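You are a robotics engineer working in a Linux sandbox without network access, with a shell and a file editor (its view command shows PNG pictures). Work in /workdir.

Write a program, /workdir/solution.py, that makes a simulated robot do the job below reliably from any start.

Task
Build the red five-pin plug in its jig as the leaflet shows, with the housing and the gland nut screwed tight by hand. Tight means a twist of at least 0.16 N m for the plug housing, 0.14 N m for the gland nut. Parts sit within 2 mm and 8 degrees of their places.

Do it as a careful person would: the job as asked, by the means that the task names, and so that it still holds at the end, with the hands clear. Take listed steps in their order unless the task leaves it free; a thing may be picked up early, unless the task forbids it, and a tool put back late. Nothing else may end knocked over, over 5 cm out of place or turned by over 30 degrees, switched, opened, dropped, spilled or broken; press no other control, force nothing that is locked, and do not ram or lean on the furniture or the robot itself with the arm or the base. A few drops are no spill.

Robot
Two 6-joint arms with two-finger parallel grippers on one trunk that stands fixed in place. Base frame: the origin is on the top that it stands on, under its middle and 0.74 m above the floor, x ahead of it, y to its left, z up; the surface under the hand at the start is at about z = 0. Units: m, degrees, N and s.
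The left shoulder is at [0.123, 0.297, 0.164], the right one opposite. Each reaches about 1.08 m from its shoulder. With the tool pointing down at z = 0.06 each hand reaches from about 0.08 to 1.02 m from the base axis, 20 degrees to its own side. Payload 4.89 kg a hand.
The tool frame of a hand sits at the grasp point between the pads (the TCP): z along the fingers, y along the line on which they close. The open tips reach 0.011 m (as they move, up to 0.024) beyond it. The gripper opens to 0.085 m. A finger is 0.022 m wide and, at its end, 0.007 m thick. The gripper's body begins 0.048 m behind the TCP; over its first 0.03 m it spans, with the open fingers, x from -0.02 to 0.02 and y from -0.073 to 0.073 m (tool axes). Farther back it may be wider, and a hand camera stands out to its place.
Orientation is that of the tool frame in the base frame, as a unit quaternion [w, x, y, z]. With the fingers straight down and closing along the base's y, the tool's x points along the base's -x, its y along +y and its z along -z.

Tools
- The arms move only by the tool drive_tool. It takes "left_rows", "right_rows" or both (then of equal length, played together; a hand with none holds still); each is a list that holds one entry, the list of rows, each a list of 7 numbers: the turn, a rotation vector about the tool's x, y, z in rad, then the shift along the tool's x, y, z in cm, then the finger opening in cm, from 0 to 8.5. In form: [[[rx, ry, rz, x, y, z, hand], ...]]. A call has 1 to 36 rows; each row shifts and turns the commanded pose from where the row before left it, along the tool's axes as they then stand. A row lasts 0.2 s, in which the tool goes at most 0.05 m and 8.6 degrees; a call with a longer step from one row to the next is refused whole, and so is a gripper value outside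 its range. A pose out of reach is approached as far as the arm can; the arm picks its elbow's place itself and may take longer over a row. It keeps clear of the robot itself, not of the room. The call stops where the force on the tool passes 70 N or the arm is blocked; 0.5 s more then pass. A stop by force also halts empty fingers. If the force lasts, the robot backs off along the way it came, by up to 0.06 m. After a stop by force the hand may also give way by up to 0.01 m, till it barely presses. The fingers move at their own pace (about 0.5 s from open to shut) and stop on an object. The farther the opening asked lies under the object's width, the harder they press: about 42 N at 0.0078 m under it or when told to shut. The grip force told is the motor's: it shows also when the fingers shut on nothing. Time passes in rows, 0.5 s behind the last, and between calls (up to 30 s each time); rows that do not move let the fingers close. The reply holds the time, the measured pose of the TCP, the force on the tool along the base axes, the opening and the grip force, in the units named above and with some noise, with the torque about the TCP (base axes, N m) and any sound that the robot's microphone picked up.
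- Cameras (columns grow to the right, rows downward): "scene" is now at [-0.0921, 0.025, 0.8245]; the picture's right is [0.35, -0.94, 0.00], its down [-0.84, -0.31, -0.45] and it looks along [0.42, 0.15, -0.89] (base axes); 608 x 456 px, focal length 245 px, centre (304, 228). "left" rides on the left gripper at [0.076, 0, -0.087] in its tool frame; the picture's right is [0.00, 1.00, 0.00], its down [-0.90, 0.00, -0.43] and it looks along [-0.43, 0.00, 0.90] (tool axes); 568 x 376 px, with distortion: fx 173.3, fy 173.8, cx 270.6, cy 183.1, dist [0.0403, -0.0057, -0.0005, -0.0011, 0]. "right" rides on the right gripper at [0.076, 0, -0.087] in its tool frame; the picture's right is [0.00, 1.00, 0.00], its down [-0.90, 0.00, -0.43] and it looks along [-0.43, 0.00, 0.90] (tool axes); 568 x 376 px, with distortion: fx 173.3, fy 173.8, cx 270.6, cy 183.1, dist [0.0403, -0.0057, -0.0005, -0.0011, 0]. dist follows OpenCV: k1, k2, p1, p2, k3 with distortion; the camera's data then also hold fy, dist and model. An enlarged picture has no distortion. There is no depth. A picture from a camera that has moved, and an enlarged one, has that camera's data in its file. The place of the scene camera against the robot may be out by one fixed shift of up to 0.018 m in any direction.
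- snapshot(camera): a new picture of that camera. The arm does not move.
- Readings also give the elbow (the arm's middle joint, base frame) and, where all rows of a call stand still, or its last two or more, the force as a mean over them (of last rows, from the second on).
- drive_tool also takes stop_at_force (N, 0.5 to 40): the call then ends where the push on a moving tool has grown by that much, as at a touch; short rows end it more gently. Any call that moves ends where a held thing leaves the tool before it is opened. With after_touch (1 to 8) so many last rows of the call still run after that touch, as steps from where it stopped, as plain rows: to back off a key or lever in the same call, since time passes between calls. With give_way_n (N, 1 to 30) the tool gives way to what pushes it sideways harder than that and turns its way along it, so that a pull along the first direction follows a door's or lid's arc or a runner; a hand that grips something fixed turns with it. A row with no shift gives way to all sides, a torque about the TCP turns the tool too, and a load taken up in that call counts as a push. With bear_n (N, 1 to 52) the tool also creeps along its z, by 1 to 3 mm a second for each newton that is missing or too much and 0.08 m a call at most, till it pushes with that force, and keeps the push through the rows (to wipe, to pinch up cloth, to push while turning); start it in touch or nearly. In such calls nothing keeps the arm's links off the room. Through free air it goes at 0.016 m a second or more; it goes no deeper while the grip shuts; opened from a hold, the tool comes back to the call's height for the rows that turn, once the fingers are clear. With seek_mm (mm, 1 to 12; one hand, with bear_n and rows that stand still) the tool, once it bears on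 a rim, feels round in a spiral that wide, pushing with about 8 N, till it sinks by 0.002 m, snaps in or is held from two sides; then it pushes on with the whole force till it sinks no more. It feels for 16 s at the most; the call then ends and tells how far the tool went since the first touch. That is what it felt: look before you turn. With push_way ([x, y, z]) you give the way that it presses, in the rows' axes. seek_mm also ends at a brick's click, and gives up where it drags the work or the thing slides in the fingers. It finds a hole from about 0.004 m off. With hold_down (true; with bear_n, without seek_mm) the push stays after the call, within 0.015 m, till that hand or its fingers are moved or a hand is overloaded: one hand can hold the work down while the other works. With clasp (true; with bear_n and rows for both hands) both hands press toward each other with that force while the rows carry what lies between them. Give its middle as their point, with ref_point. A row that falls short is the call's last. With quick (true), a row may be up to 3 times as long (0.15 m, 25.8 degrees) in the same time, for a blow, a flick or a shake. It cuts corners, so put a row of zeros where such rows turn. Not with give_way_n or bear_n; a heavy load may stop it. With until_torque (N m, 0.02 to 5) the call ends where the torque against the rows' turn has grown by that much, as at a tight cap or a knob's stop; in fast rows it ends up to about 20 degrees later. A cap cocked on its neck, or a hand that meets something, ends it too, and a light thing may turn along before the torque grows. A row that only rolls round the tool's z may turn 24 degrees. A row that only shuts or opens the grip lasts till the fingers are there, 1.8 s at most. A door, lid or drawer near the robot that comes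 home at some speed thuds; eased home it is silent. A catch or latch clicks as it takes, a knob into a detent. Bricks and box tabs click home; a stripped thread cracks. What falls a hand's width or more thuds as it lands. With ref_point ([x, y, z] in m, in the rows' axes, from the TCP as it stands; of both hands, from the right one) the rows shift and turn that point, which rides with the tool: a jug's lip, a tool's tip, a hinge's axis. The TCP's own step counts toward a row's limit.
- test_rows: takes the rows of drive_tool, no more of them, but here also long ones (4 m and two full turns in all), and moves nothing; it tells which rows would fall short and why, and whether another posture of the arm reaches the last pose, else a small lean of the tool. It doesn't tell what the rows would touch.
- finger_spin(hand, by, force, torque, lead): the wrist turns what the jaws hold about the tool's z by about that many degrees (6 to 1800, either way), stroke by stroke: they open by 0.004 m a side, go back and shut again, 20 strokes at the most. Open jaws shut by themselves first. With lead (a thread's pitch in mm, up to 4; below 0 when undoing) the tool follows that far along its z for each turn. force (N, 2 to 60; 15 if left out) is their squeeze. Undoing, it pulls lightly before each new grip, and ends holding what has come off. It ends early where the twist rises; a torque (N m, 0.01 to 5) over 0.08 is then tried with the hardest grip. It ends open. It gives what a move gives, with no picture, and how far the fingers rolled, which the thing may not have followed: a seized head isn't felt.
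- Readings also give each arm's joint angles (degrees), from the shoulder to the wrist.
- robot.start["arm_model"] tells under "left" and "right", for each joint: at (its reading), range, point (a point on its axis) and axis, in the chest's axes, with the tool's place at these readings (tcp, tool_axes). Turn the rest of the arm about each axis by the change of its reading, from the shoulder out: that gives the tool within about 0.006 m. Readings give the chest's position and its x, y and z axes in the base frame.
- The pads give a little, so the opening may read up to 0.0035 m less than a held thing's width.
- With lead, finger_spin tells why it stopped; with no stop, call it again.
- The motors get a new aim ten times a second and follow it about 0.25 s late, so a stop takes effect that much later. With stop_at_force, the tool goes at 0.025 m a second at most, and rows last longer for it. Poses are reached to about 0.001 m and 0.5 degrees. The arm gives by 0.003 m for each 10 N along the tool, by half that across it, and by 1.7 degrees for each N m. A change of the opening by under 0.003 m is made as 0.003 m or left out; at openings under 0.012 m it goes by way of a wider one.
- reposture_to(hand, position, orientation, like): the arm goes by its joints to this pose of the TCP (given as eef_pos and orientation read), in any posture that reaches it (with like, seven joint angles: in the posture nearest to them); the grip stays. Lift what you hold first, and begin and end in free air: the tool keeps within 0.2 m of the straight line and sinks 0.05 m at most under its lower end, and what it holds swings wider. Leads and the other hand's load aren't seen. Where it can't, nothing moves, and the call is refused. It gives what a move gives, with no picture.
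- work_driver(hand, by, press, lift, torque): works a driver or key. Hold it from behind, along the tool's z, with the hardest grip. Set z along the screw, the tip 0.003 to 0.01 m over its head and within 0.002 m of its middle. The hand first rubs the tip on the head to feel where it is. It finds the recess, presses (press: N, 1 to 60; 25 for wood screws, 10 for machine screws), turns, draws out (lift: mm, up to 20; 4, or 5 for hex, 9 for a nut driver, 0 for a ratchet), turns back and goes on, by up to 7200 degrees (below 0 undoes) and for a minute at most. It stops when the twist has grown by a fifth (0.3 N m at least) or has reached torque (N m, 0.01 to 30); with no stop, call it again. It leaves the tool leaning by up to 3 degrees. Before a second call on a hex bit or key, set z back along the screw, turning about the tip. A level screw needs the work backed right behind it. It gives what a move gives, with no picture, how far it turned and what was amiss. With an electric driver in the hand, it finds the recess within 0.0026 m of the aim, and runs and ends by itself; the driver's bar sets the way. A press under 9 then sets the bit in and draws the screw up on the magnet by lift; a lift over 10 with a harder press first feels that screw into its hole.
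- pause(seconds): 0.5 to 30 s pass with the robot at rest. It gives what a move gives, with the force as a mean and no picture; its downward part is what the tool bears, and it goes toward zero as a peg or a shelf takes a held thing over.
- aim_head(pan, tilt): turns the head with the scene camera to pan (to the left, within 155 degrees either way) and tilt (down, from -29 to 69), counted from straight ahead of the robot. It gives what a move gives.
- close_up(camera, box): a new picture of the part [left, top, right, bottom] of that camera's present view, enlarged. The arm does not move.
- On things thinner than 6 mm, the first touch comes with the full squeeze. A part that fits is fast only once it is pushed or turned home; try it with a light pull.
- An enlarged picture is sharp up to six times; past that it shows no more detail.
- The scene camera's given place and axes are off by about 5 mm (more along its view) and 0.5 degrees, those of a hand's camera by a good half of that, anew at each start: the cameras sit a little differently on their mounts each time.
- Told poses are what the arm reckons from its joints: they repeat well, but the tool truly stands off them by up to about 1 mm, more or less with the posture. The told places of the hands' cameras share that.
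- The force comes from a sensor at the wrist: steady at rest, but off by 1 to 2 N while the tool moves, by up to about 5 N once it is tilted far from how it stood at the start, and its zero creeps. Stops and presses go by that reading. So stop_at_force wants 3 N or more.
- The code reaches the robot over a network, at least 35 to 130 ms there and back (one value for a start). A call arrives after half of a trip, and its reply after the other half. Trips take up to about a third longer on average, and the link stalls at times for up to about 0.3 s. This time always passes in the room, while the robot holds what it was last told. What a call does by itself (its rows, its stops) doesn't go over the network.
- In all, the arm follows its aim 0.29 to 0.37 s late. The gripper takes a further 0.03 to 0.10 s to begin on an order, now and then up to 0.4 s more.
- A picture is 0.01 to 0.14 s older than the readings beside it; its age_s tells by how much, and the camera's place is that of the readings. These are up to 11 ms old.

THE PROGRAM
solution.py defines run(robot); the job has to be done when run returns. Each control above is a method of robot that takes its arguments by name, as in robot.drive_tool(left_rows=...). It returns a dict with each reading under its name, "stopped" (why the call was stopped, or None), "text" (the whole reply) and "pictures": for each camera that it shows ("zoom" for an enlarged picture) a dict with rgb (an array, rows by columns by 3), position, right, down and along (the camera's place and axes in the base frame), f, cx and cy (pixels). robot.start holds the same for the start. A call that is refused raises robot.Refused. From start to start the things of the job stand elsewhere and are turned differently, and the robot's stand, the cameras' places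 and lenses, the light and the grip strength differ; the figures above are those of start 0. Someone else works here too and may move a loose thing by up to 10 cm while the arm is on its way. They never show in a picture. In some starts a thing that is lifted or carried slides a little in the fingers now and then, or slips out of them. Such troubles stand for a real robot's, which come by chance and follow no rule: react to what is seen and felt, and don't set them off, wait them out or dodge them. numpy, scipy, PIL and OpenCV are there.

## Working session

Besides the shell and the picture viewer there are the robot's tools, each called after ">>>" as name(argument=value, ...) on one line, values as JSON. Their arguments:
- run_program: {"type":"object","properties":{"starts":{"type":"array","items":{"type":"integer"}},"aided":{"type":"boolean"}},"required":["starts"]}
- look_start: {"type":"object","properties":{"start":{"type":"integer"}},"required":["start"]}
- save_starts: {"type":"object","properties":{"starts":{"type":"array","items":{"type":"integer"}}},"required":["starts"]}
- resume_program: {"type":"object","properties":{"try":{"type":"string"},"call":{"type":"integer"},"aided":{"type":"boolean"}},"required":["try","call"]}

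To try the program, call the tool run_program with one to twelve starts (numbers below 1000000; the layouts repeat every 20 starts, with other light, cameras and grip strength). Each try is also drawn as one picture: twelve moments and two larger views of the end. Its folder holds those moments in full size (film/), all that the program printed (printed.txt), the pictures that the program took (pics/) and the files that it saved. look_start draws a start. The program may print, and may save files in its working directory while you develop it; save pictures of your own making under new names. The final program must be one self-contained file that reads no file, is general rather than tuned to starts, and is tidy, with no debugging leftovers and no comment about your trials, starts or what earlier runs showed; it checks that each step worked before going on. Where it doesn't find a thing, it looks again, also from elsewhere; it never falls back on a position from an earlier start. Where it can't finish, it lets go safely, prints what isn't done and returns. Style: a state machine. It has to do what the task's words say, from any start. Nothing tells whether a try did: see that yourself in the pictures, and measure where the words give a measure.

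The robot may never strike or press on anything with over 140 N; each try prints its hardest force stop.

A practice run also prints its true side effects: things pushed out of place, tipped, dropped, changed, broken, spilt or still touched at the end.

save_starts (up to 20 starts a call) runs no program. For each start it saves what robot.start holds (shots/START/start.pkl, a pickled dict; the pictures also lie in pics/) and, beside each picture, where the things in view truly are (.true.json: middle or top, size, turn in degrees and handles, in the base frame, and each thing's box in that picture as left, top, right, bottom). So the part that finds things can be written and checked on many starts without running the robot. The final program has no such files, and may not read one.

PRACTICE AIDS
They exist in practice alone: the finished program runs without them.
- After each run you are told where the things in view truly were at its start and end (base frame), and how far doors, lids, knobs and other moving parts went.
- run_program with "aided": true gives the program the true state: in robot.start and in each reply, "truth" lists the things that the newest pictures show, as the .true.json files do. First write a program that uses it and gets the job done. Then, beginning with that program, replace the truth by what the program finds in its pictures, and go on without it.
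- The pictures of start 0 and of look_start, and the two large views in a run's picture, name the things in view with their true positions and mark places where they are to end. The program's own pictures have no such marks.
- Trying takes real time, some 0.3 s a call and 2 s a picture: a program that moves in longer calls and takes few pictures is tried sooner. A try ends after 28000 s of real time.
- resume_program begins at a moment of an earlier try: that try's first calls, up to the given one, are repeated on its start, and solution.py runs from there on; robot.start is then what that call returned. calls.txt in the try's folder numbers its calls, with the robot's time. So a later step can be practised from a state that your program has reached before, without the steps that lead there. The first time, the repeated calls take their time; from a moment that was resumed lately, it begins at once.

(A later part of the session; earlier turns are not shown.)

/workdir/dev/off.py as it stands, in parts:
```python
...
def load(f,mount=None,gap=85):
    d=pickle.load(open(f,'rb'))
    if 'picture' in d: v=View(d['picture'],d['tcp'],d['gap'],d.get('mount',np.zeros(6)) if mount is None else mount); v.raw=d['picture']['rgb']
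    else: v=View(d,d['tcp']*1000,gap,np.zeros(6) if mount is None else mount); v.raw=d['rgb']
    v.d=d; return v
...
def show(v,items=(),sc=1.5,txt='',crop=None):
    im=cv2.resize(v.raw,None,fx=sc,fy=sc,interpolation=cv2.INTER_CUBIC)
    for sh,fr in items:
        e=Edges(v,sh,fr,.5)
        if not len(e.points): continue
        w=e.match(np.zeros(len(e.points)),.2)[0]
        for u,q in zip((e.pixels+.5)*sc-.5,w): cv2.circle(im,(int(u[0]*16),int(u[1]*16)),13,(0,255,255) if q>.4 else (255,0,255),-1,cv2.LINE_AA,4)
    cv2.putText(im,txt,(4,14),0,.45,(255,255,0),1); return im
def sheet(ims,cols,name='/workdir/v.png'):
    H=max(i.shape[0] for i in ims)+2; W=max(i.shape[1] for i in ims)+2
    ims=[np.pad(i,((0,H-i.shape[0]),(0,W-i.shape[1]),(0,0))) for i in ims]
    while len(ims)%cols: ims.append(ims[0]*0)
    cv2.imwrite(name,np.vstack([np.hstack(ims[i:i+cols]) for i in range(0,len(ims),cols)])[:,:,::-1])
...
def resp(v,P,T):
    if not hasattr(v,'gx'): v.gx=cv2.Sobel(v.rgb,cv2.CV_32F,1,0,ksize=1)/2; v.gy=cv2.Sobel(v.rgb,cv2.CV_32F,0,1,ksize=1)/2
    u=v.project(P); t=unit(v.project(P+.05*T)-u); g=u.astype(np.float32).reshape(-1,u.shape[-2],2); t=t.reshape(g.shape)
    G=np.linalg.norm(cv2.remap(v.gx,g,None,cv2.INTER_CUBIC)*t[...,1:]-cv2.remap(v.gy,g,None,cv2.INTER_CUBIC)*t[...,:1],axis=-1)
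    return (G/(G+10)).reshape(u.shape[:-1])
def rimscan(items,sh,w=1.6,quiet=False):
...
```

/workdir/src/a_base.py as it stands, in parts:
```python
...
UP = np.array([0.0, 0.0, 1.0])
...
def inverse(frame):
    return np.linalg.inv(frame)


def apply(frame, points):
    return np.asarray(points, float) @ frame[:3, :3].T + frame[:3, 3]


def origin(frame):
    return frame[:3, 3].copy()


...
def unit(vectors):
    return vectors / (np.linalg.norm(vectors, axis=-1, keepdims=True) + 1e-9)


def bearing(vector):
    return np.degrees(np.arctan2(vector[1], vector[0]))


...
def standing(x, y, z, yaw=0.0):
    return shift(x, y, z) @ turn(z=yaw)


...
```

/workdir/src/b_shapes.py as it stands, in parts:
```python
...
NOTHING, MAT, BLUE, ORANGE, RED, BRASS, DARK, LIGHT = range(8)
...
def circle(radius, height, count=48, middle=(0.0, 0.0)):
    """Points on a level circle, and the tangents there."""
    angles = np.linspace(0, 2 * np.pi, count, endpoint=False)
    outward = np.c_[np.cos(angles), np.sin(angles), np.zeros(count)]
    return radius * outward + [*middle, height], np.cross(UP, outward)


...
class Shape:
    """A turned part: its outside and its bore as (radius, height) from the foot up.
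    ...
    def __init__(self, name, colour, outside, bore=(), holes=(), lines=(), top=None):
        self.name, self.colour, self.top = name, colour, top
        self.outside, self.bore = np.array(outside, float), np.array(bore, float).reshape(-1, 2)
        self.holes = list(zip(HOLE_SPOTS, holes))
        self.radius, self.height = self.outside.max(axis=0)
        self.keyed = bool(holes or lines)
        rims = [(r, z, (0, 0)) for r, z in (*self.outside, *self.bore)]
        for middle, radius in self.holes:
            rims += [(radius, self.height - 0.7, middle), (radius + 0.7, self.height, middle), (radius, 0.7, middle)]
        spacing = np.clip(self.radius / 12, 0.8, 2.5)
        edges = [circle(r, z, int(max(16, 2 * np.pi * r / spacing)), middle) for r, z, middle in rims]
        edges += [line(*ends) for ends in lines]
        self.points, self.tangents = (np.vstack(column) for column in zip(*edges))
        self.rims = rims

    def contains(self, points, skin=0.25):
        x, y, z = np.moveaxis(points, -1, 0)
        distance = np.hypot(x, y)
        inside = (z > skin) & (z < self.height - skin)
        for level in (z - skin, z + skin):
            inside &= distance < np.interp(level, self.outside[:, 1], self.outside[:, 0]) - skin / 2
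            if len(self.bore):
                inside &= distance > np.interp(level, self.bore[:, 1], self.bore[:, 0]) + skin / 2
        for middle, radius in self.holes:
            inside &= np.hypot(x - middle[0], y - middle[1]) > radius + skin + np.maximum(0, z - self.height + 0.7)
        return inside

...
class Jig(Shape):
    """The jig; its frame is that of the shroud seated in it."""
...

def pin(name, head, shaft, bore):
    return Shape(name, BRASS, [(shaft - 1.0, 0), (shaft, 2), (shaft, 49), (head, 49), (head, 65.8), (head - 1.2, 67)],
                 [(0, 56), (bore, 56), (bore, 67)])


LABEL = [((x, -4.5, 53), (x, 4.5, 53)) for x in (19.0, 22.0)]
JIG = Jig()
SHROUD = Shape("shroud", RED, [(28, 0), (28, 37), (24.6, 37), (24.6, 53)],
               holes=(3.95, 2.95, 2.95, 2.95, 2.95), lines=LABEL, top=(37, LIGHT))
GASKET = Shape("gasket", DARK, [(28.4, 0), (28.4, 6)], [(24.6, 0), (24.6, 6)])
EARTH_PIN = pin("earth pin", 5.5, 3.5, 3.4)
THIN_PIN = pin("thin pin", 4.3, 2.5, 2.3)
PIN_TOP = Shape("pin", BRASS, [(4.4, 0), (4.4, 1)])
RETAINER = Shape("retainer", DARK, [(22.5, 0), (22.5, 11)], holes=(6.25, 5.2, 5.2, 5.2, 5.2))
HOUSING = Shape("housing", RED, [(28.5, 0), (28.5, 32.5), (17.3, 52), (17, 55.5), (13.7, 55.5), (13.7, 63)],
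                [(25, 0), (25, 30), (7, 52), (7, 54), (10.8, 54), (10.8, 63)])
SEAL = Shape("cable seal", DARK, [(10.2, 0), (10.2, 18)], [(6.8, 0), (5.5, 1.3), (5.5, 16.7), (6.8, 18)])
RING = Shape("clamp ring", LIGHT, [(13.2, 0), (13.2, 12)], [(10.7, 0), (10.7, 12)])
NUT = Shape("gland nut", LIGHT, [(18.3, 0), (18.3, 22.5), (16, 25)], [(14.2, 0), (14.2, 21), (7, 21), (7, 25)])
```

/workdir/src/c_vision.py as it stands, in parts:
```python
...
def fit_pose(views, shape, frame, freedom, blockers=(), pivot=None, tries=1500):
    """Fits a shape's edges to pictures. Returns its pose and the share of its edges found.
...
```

```bash
cd /workdir; cat > dev/t6.py <<'E'
exec(open('/workdir/dev/off.py').read())
R='/workdir/runs/017_start2/'
D={'shroud':(SHROUD,(293.7,161.6,4,207)),'gasket':(GASKET,(218,124,4,0)),'housing':(HOUSING,(253,236,4,0)),'nut':(NUT,(178.7,201.6,4,0)),
'ret':(RETAINER,(357.7,-176.7,4.5,178)),'seal':(SEAL,(355.3,-242,4,0)),'ring':(RING,(353.5,-294,4,0)),'pin':(EARTH_PIN,(202,-145,4,0))}
ims=[]
for n,(sh,p) in D.items():
    V=[load(f) for f in sorted(glob.glob(R+n+'[0-9].pkl'))]
    fr,s=fit_pose(V,sh,standing(*p),[1.5,1.5,0,0,0,2*sh.keyed]); print(sh.name,origin(fr),bearing(fr[:3,0]).round(1),'%.2f'%s, 'single:',*[(origin(fit_pose([v],sh,fr,[2,2,0,0,0,2*sh.keyed])[0])-origin(fr))[:2] for v in V])
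    if 'r' in sys.argv: rimscan([(v,fr) for v in V],sh,1.0)
    if 'h' in sys.argv:
        px=.1 if sh.height<30 else .15
        rs=np.arange(max(0,sh.radius-(22 if sh.height>30 else 13)),sh.radius+2,px); zs=np.arange(-2,sh.height+2,px); S=np.zeros((len(zs),len(rs))); N=S*0
        P,T=circle(1,0,48)
        for v in V:
            eye=apply(inverse(fr),v.eye); c=P@unit(eye*[1,1,0])
            for i,z in enumerate(zs):
                Q=rs[:,None,None]*P+z*UP; S[i]+=resp(v,apply(fr,Q),np.broadcast_to(T@fr[:3,:3].T,Q.shape)).mean(1)
        S=S/len(V); S=np.clip((S-.15)/(S.max()-.15),0,1)**1.3
        im=cv2.resize((S[::-1]*255).astype(np.uint8),None,fx=2,fy=2,interpolation=cv2.INTER_CUBIC); im=np.dstack([im]*3)
        for r,z in (*sh.outside,*sh.bore): cv2.circle(im,(int((r-rs[0])/px*2),int((zs[-1]-z)/px*2)),3,(255,0,0),1)
        ims.append(im)
    if 's' in sys.argv: ims+=[show(V[-1],[],1.0)]
if ims: sheet(ims,8 if 'h' in sys.argv else 3)
E
python3 dev/t6.py r s
```

```text
shroud [294.42 161.74   4.  ] -153.1 0.55 single: [-0.06  0.13] [0.03 0.05] [0.05 0.25] [ 0.01 -0.13] [ 0.17 -0.35] [-0.03  0.03] [ 0.12 -0.13]
  rim 28.0 0.0 n 155 here 0.41 (28.1,0.5)0.42 (27.0,-1.0)0.32
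  rim 28.0 37.0 n 247 here 0.45 (27.8,37.4)0.47 (28.1,36.4)0.46
  rim 24.6 37.0 n 166 here 0.74 (24.6,37.2)0.76 (25.5,36.4)0.45
  rim 24.6 53.0 n 420 here 0.51 (24.8,52.1)0.69 (23.7,53.3)0.55
  rim 3.95 52.3 n 420 here 0.83 (4.0,52.5)0.84 (4.8,53.3)0.58
  rim 4.65 53.0 n 420 here 0.48 (4.0,52.5)0.84 (4.8,53.4)0.58
  rim 3.95 0.7 n 36 here 0.20 (4.9,1.7)0.33
  rim 2.95 52.3 n 1680 here 0.83 (3.0,52.4)0.84 (3.8,53.3)0.60
  rim 3.65 53.0 n 1680 here 0.53 (2.9,52.4)0.84 (3.7,53.3)0.60
  rim 2.95 0.7 n 24 here 0.16 (2.0,-0.3)0.26 (3.9,1.7)0.21
gasket [218.13 124.07   4.  ] 0.0 0.44 single: [ 0.02 -0.06] [-0.19  0.07] [-0.    0.35] [ 0.07 -0.25] [-0.7  -0.44] [-1.81  0.03]
  rim 28.4 0.0 n 132 here 0.63 (28.4,0.1)0.63
  rim 28.4 6.0 n 360 here 0.55 (28.8,5.0)0.58 (28.3,5.9)0.57
  rim 24.6 0.0 n 234 here 0.35 (25.3,0.5)0.64
  rim 24.6 6.0 n 360 here 0.33 (25.1,5.0)0.52 (24.1,7.0)0.32
housing [253.21 236.28   4.  ] 0.0 0.41 single: [ 0.24 -0.25] [0.15 0.02] [0.12 0.19] [-0.23 -0.05]
  rim 28.5 0.0 n 75 here 0.49 (28.4,0.5)0.53 (28.3,-0.0)0.52
  rim 28.5 32.5 n 204 here 0.59 (28.4,31.5)0.65
  rim 17.3 52.0 n 123 here 0.25 (18.1,51.1)0.36 (17.3,53.0)0.30
  rim 17.0 55.5 n 195 here 0.37 (17.4,54.8)0.50 (16.0,56.5)0.24
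  rim 13.7 55.5 n 103 here 0.45 (14.2,56.5)0.53 (13.3,54.6)0.44
  rim 13.7 63.0 n 240 here 0.50 (13.6,63.8)0.58 (14.2,62.5)0.55
  rim 25.0 0.0 n 17 here 0.55 (24.0,-1.0)0.58 (25.3,-0.7)0.56
  rim 25.0 30.0 unseen
  rim 7.0 52.0 n 159 here 0.48 (6.8,51.2)0.65
  rim 7.0 54.0 n 240 here 0.52 (6.8,54.9)0.62 (6.5,53.0)0.50
  rim 10.8 54.0 n 134 here 0.33 (10.8,54.9)0.39
  rim 10.8 63.0 n 240 here 0.64 (10.7,62.8)0.68 (11.5,64.0)0.51
gland nut [178.55 201.79   4.  ] 0.0 0.48 single: [ 0.17 -0.08] [-0.01  0.09] [ 0.06 -0.21] [-0.11  0.04]
  rim 18.3 0.0 n 83 here 0.43 (18.6,0.8)0.49 (17.5,-0.9)0.25
  rim 18.3 22.5 n 240 here 0.53 (18.0,23.0)0.59 (18.5,21.8)0.54
  rim 16.0 25.0 n 240 here 0.18 (15.6,25.4)0.54 (17.0,24.8)0.33
  rim 14.2 0.0 n 33 here 0.17 (15.1,-0.9)0.31 (15.2,1.0)0.27
  rim 14.2 21.0 unseen
  rim 7.0 21.0 n 139 here 0.72 (7.0,21.1)0.72
  rim 7.0 25.0 n 240 here 0.81 (6.9,25.4)0.85
retainer [ 357.77 -176.95    4.5 ] 178.0 0.55 single: [ 0.02 -0.11] [ 0.01 -0.01] [-0.14  0.08] [ 0.03 -0.05] [ 0.34 -0.04] [-0.31  0.12] [0.4  0.16]
  rim 22.5 0.0 n 165 here 0.47 (22.6,0.9)0.52 (22.2,-0.5)0.50
  rim 22.5 11.0 n 420 here 0.57 (22.6,10.4)0.70 (22.0,11.3)0.53
  rim 6.25 10.3 n 420 here 0.57 (6.3,10.4)0.59 (6.9,11.3)0.49
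  rim 6.95 11.0 n 420 here 0.44 (6.3,10.4)0.59 (7.0,11.3)0.49
  rim 6.25 0.7 n 189 here 0.44 (6.2,1.2)0.48 (6.8,0.2)0.46
  rim 5.2 10.3 n 1680 here 0.57 (5.1,10.4)0.59 (5.7,11.3)0.49
  rim 5.9 11.0 n 1680 here 0.40 (5.1,10.4)0.59 (5.7,11.3)0.49
  rim 5.2 0.7 n 494 here 0.39 (5.0,1.3)0.41 (6.2,1.7)0.21
cable seal [ 355.64 -241.85    4.  ] 0.0 0.48 single: [-0.04 -0.08] [0.28 0.08] [0.1  0.43] [ 0.21 -0.25] [ 0.61 -0.51]
  rim 10.2 0.0 n 144 here 0.57 (10.3,1.0)0.69
  rim 10.2 18.0 n 300 here 0.49 (10.3,17.4)0.54 (9.8,18.5)0.53
  rim 6.8 0.0 unseen
  rim 5.5 1.3 n 88 here 0.41 (5.5,1.4)0.41 (4.5,0.3)0.15
  rim 5.5 16.7 n 300 here 0.42 (5.4,17.3)0.57 (6.5,17.7)0.18
  rim 6.8 18.0 n 300 here 0.24 (6.7,18.5)0.34 (5.8,18.0)0.24
clamp ring [ 353.65 -293.82    4.  ] 0.0 0.60 single: [0.01 0.09] [-0.07 -0.08] [-0.08 -0.15] [ 0.04 -0.07] [-0.08  0.38]
  rim 13.2 0.0 n 131 here 0.48 (13.3,1.0)0.60
  rim 13.2 12.0 n 300 here 0.68 (12.9,12.6)0.77 (12.2,11.0)0.35
  rim 10.7 0.0 n 159 here 0.33 (10.8,1.0)0.67
  rim 10.7 12.0 n 300 here 0.75 (10.6,11.7)0.80 (11.5,12.8)0.54
earth pin [ 202.18 -144.72    4.  ] 0.0 0.52 single: [ 0.02 -0.06] [ 0.39 -0.02] [0.12 0.42] [ 0.02 -0.28] [ 0.01 -0.08] [0.12 0.15]
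  rim 2.5 0.0 n 56 here 0.09 (1.5,-0.4)0.10 (2.0,1.0)0.09
  rim 3.5 2.0 n 176 here 0.17 (3.6,3.0)0.17 (3.6,2.7)0.17
  rim 3.5 49.0 unseen
  rim 5.5 49.0 n 193 here 0.46 (5.5,48.9)0.46 (4.5,50.0)0.20
  rim 5.5 65.8 n 347 here 0.69 (5.6,66.1)0.71 (4.5,66.8)0.45
  rim 4.3 67.0 n 360 here 0.55 (3.5,67.3)0.79 (4.4,67.5)0.65
  rim 0.0 56.0 n 60 here 0.16 (-0.0,55.6)0.16 (-1.0,57.0)0.15
  rim 3.4 56.0 n 55 here 0.51 (3.5,57.0)0.58 (3.6,55.3)0.55
  rim 3.4 67.0 n 360 here 0.70 (3.5,67.3)0.79 (4.4,67.5)0.65
```

View /workdir/v.png

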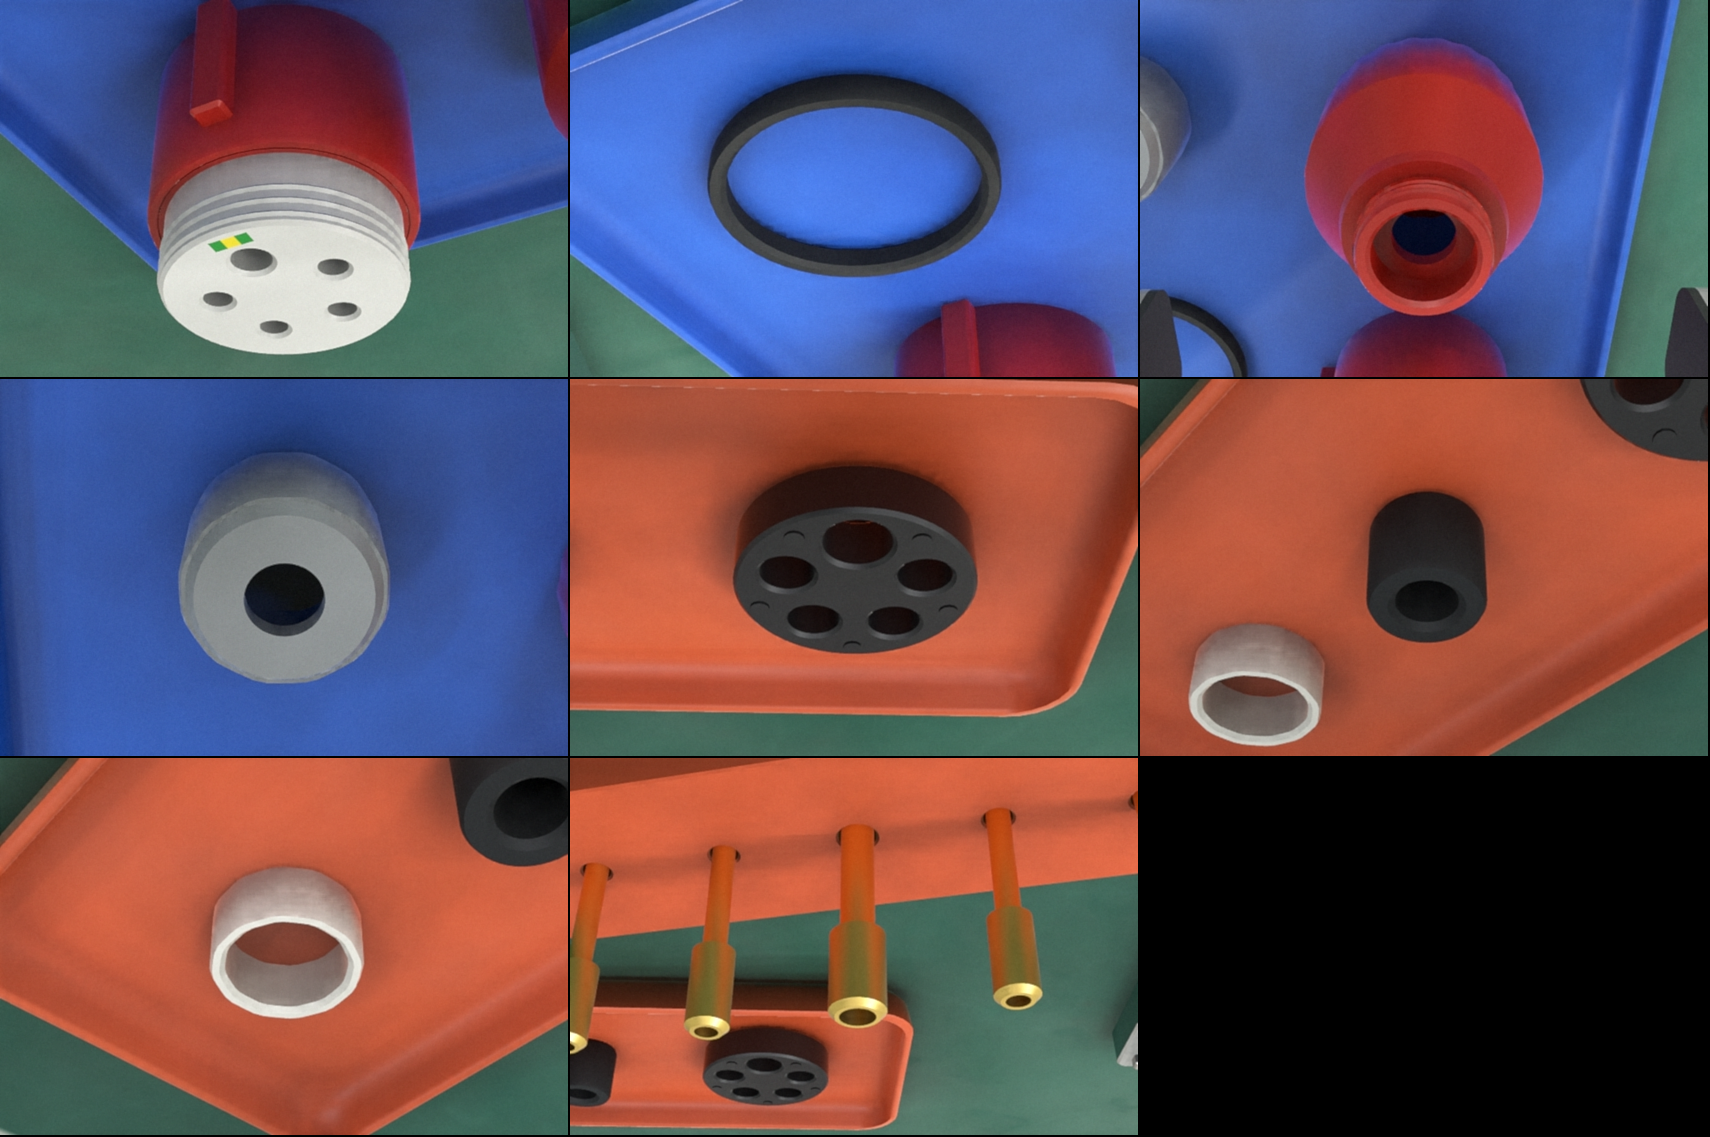

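```bash
cd /workdir; python3 - <<'E'
s=open('src/b_shapes.py').read()
a=s.index('def pin(')
s=s[:a]+'''def pin(name, head, shaft, bore):
    return Shape(name, BRASS, [(shaft - 1.0, 0), (shaft, 2), (shaft, 49), (head, 49), (head, 65.8), (head - 1.15, 67)],
                 [(0, 56.5), (bore, 56.5), (bore, 67)])


LABEL = [((x, -4.3, 53), (x, 4.3, 53)) for x in (19.3, 22.3)]
JIG = Jig()
SHROUD = Shape("shroud", RED, [(28, 0), (28, 36.2), (27.3, 37), (24.6, 37), (24.8, 51.8), (23.7, 53)],
               holes=(4.0, 2.95, 2.95, 2.95, 2.95), lines=LABEL, top=(37, LIGHT))
GASKET = Shape("gasket", DARK, [(28.6, 0.3), (28.6, 5.5)], [(25.15, 0.3), (25.15, 5.3)])
EARTH_PIN = pin("earth pin", 5.55, 3.5, 3.5)
THIN_PIN = pin("thin pin", 4.35, 2.5, 2.3)
PIN_TOP = Shape("pin", BRASS, [(4.4, 0), (4.4, 1)])
RETAINER = Shape("retainer", DARK, [(22, 0), (22.6, 0.8), (22.6, 10.2), (22, 11)], holes=(6.25, 5.1, 5.1, 5.1, 5.1))
HOUSING = Shape("housing", RED, [(28.4, 0), (28.4, 31.2), (17.4, 52), (17.4, 54.5), (14.2, 56), (14.2, 62), (13.5, 63)],
                [(25, 0), (25, 30), (6.8, 50.6), (6.8, 54.5), (10.75, 54.5), (10.75, 62.2), (11.6, 63)])
SEAL = Shape("cable seal", DARK, [(10.3, 0.6), (10.3, 17.1), (9.8, 18)], [(5.45, 1), (5.45, 17), (6.7, 18)])
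RING = Shape("clamp ring", LIGHT, [(13.2, 0.5), (13.1, 12)], [(10.7, 0.6), (10.6, 11.3), (11.4, 12)])
NUT = Shape("gland nut", LIGHT, [(18.5, 0.4), (18.4, 22), (15.6, 25)], [(14.2, 0), (14.2, 20.8), (6.95, 20.8), (6.95, 25)])


'''
s=s.replace("rims += [(radius, self.height - 0.7, middle), (radius + 0.7, self.height, middle), (radius, 0.7, middle)]","rims += [(radius, self.height - 0.8, middle), (radius + 0.75, self.height, middle), (radius, 0.8, middle)]").replace("z - self.height + 0.7","z - self.height + 0.8")
open('src/b_shapes.py','w').write(s)
s=open('dev/t6.py').read().replace("[1.5,1.5,0,0,0,2*sh.keyed]","[1.5,1.5,1,0,0,2*sh.keyed]")
open('dev/t6.py','w').write(s)
E
python3 dev/t6.py r h | grep -v unseen
```

```text
shroud [294.33 161.72   4.29] -153.1 0.62 single: [0.04 0.14] [-0.01  0.08] [0.05 0.19] [ 0.02 -0.02] [ 0.1  -0.18] [-0.06 -0.1 ] [-0.11 -0.1 ]
  rim 28.0 0.0 n 156 here 0.42 (28.1,0.3)0.43 (27.0,-1.0)0.32
  rim 28.0 36.2 n 247 here 0.46 (27.8,37.2)0.47 (28.0,36.2)0.46
  rim 27.3 37.0 n 238 here 0.33 (26.3,37.6)0.47 (27.8,37.2)0.46
  rim 24.6 37.0 n 162 here 0.76 (24.5,36.9)0.77 (25.5,36.8)0.46
  rim 24.8 51.8 n 402 here 0.69 (24.8,51.8)0.69 (25.0,51.2)0.68
  rim 23.7 53.0 n 420 here 0.54 (24.7,52.1)0.68 (23.6,53.1)0.55
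  rim 4.0 52.2 n 420 here 0.84 (4.0,52.2)0.84 (4.8,53.1)0.58
  rim 4.75 53.0 n 420 here 0.58 (4.0,52.3)0.84 (4.8,53.1)0.58
  rim 4.0 0.8 n 36 here 0.21 (5.0,1.8)0.34 (5.0,0.4)0.33
  rim 2.95 52.2 n 1680 here 0.84 (3.0,52.2)0.84 (3.8,53.1)0.59
  rim 3.7 53.0 n 1680 here 0.58 (2.9,52.2)0.84 (3.8,53.1)0.59
  rim 2.95 0.8 n 24 here 0.16 (2.0,-0.2)0.27 (3.9,1.8)0.20
gasket [218.16 124.14   3.81] 0.0 0.56 single: [ 0.04 -0.14] [-0.04  0.01] [0.12 0.19] [ 0.17 -0.24] [-0.3  -0.02] [-0.45 -0.02]
  rim 28.6 0.3 n 132 here 0.61 (28.5,0.4)0.64
  rim 28.6 5.5 n 360 here 0.56 (28.9,4.8)0.59 (28.3,6.0)0.57
  rim 25.15 0.3 n 234 here 0.57 (25.3,0.5)0.64
  rim 25.15 5.3 n 360 here 0.50 (25.0,5.0)0.53 (26.1,6.3)0.37
housing [253.16 236.23   4.69] 0.0 0.58 single: [ 0.12 -0.19] [0.01 0.03] [0.07 0.09] [-0.32  0.11]
  rim 28.4 0.0 n 75 here 0.52 (28.4,-0.0)0.52 (28.5,0.5)0.52
  rim 28.4 31.2 n 201 here 0.66 (28.4,30.9)0.66
  rim 17.4 52.0 n 107 here 0.25 (17.2,53.0)0.36 (18.2,51.0)0.35
  rim 17.4 54.5 n 195 here 0.49 (17.4,54.1)0.50
  rim 14.2 56.0 n 103 here 0.53 (14.3,56.2)0.54 (13.2,55.7)0.34
  rim 14.2 62.0 n 240 here 0.56 (13.5,63.0)0.58 (14.2,61.9)0.56
  rim 13.5 63.0 n 240 here 0.58 (13.5,63.1)0.58 (14.2,62.0)0.56
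  rim 25.0 0.0 n 15 here 0.48 (24.0,-1.0)0.57 (25.1,-1.0)0.55
  rim 6.8 50.6 n 137 here 0.66 (6.9,50.4)0.66
  rim 6.8 54.5 n 240 here 0.62 (6.7,54.3)0.63
  rim 10.75 54.5 n 135 here 0.39 (10.8,54.1)0.39 (11.8,55.5)0.27
  rim 10.75 62.2 n 240 here 0.67 (10.7,62.2)0.68 (11.5,63.2)0.51
  rim 11.6 63.0 n 240 here 0.49 (10.7,62.2)0.68 (11.5,63.4)0.51
gland nut [178.55 201.73   4.3 ] 0.0 0.69 single: [ 0.05 -0.02] [ 0.05 -0.07] [-0.04  0.04] [-0.05  0.06]
  rim 18.5 0.4 n 89 here 0.48 (18.6,0.5)0.50 (18.7,0.9)0.50
  rim 18.4 22.0 n 240 here 0.53 (18.0,22.7)0.60 (18.5,21.5)0.54
  rim 15.6 25.0 n 240 here 0.54 (15.6,25.1)0.55 (16.6,25.4)0.27
  rim 14.2 0.0 n 33 here 0.21 (15.0,-1.0)0.31 (15.2,1.0)0.29
  rim 6.95 20.8 n 139 here 0.72 (7.0,21.0)0.73
  rim 6.95 25.0 n 240 here 0.85 (7.0,25.1)0.85
retainer [ 357.77 -176.94    4.79] 178.0 0.66 single: [ 0.05 -0.14] [ 0.01 -0.01] [-0.14  0.07] [ 0.02 -0.04] [0.18 0.14] [-0.42  0.02] [0.01 0.16]
  rim 22.0 0.0 n 60 here 0.50 (22.7,0.8)0.56 (21.1,0.9)0.07
  rim 22.6 0.8 n 165 here 0.52 (22.5,0.5)0.52 (21.6,1.8)0.17
  rim 22.6 10.2 n 420 here 0.70 (22.6,10.2)0.70 (22.0,11.0)0.53
  rim 22.0 11.0 n 420 here 0.53 (22.6,10.2)0.70 (22.0,11.0)0.53
  rim 6.25 10.2 n 420 here 0.59 (6.3,10.1)0.59 (6.9,11.0)0.49
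  rim 7.0 11.0 n 420 here 0.49 (6.3,10.2)0.59 (7.0,11.0)0.49
  rim 6.25 0.8 n 189 here 0.47 (6.2,0.9)0.47 (6.8,-0.1)0.45
  rim 5.1 10.2 n 1680 here 0.59 (5.1,10.1)0.59 (5.7,11.0)0.49
  rim 5.85 11.0 n 1680 here 0.47 (5.0,10.2)0.59 (5.7,11.0)0.49
  rim 5.1 0.8 n 482 here 0.41 (5.1,0.7)0.41 (6.1,1.8)0.22
cable seal [ 355.63 -241.79    4.38] 0.0 0.64 single: [-0.01 -0.13] [-0.04  0.04] [-0.07  0.1 ] [ 0.04 -0.  ] [0.13 0.01]
  rim 10.3 0.6 n 144 here 0.69 (10.3,0.9)0.71
  rim 10.3 17.1 n 300 here 0.53 (9.8,18.1)0.55 (10.3,17.0)0.54
  rim 9.8 18.0 n 300 here 0.54 (9.8,18.1)0.55 (10.3,17.0)0.54
  rim 5.45 1.0 n 84 here 0.41 (5.5,0.9)0.41 (4.5,0.0)0.16
  rim 5.45 17.0 n 300 here 0.57 (5.5,16.9)0.58 (6.4,18.0)0.22
  rim 6.7 18.0 n 300 here 0.33 (6.7,18.1)0.34 (5.7,17.0)0.32
clamp ring [ 353.7  -293.86    4.41] 0.0 0.70 single: [-0.02  0.16] [-0.04 -0.05] [-0.06 -0.02] [ 0.04 -0.09] [0.08 0.19]
  rim 13.2 0.5 n 133 here 0.60 (13.3,0.7)0.62
  rim 13.1 12.0 n 300 here 0.74 (12.9,12.2)0.78
  rim 10.7 0.6 n 156 here 0.68 (10.7,0.8)0.70 (11.7,1.6)0.27
  rim 10.6 11.3 n 300 here 0.81 (10.7,11.2)0.81 (11.6,12.2)0.54
  rim 11.4 12.0 n 300 here 0.46 (10.7,11.2)0.81 (11.6,12.2)0.54
earth pin [ 202.1  -144.7     4.72] 0.0 0.56 single: [ 0.13 -0.12] [ 0.07 -0.03] [0.01 0.06] [-0.17  0.09] [-0.54  0.63] [-1.06  0.12]
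  rim 2.5 0.0 n 58 here 0.07 (1.6,-0.9)0.10 (2.0,0.4)0.09
  rim 3.5 2.0 n 181 here 0.17 (3.6,2.5)0.17 (2.8,1.7)0.14
  rim 5.55 49.0 n 193 here 0.41 (5.4,48.2)0.46 (4.5,50.0)0.20
  rim 5.55 65.8 n 347 here 0.63 (5.5,65.4)0.70 (4.5,66.8)0.59
  rim 4.4 67.0 n 360 here 0.64 (3.5,66.7)0.79 (4.3,66.9)0.65
  rim 0.0 56.5 n 60 here 0.15 (-0.0,55.6)0.16 (-1.0,57.5)0.16
  rim 3.5 56.5 n 63 here 0.57 (3.4,56.7)0.58 (4.4,55.5)0.51
  rim 3.5 67.0 n 360 here 0.76 (3.5,66.7)0.79 (4.3,66.9)0.65
```

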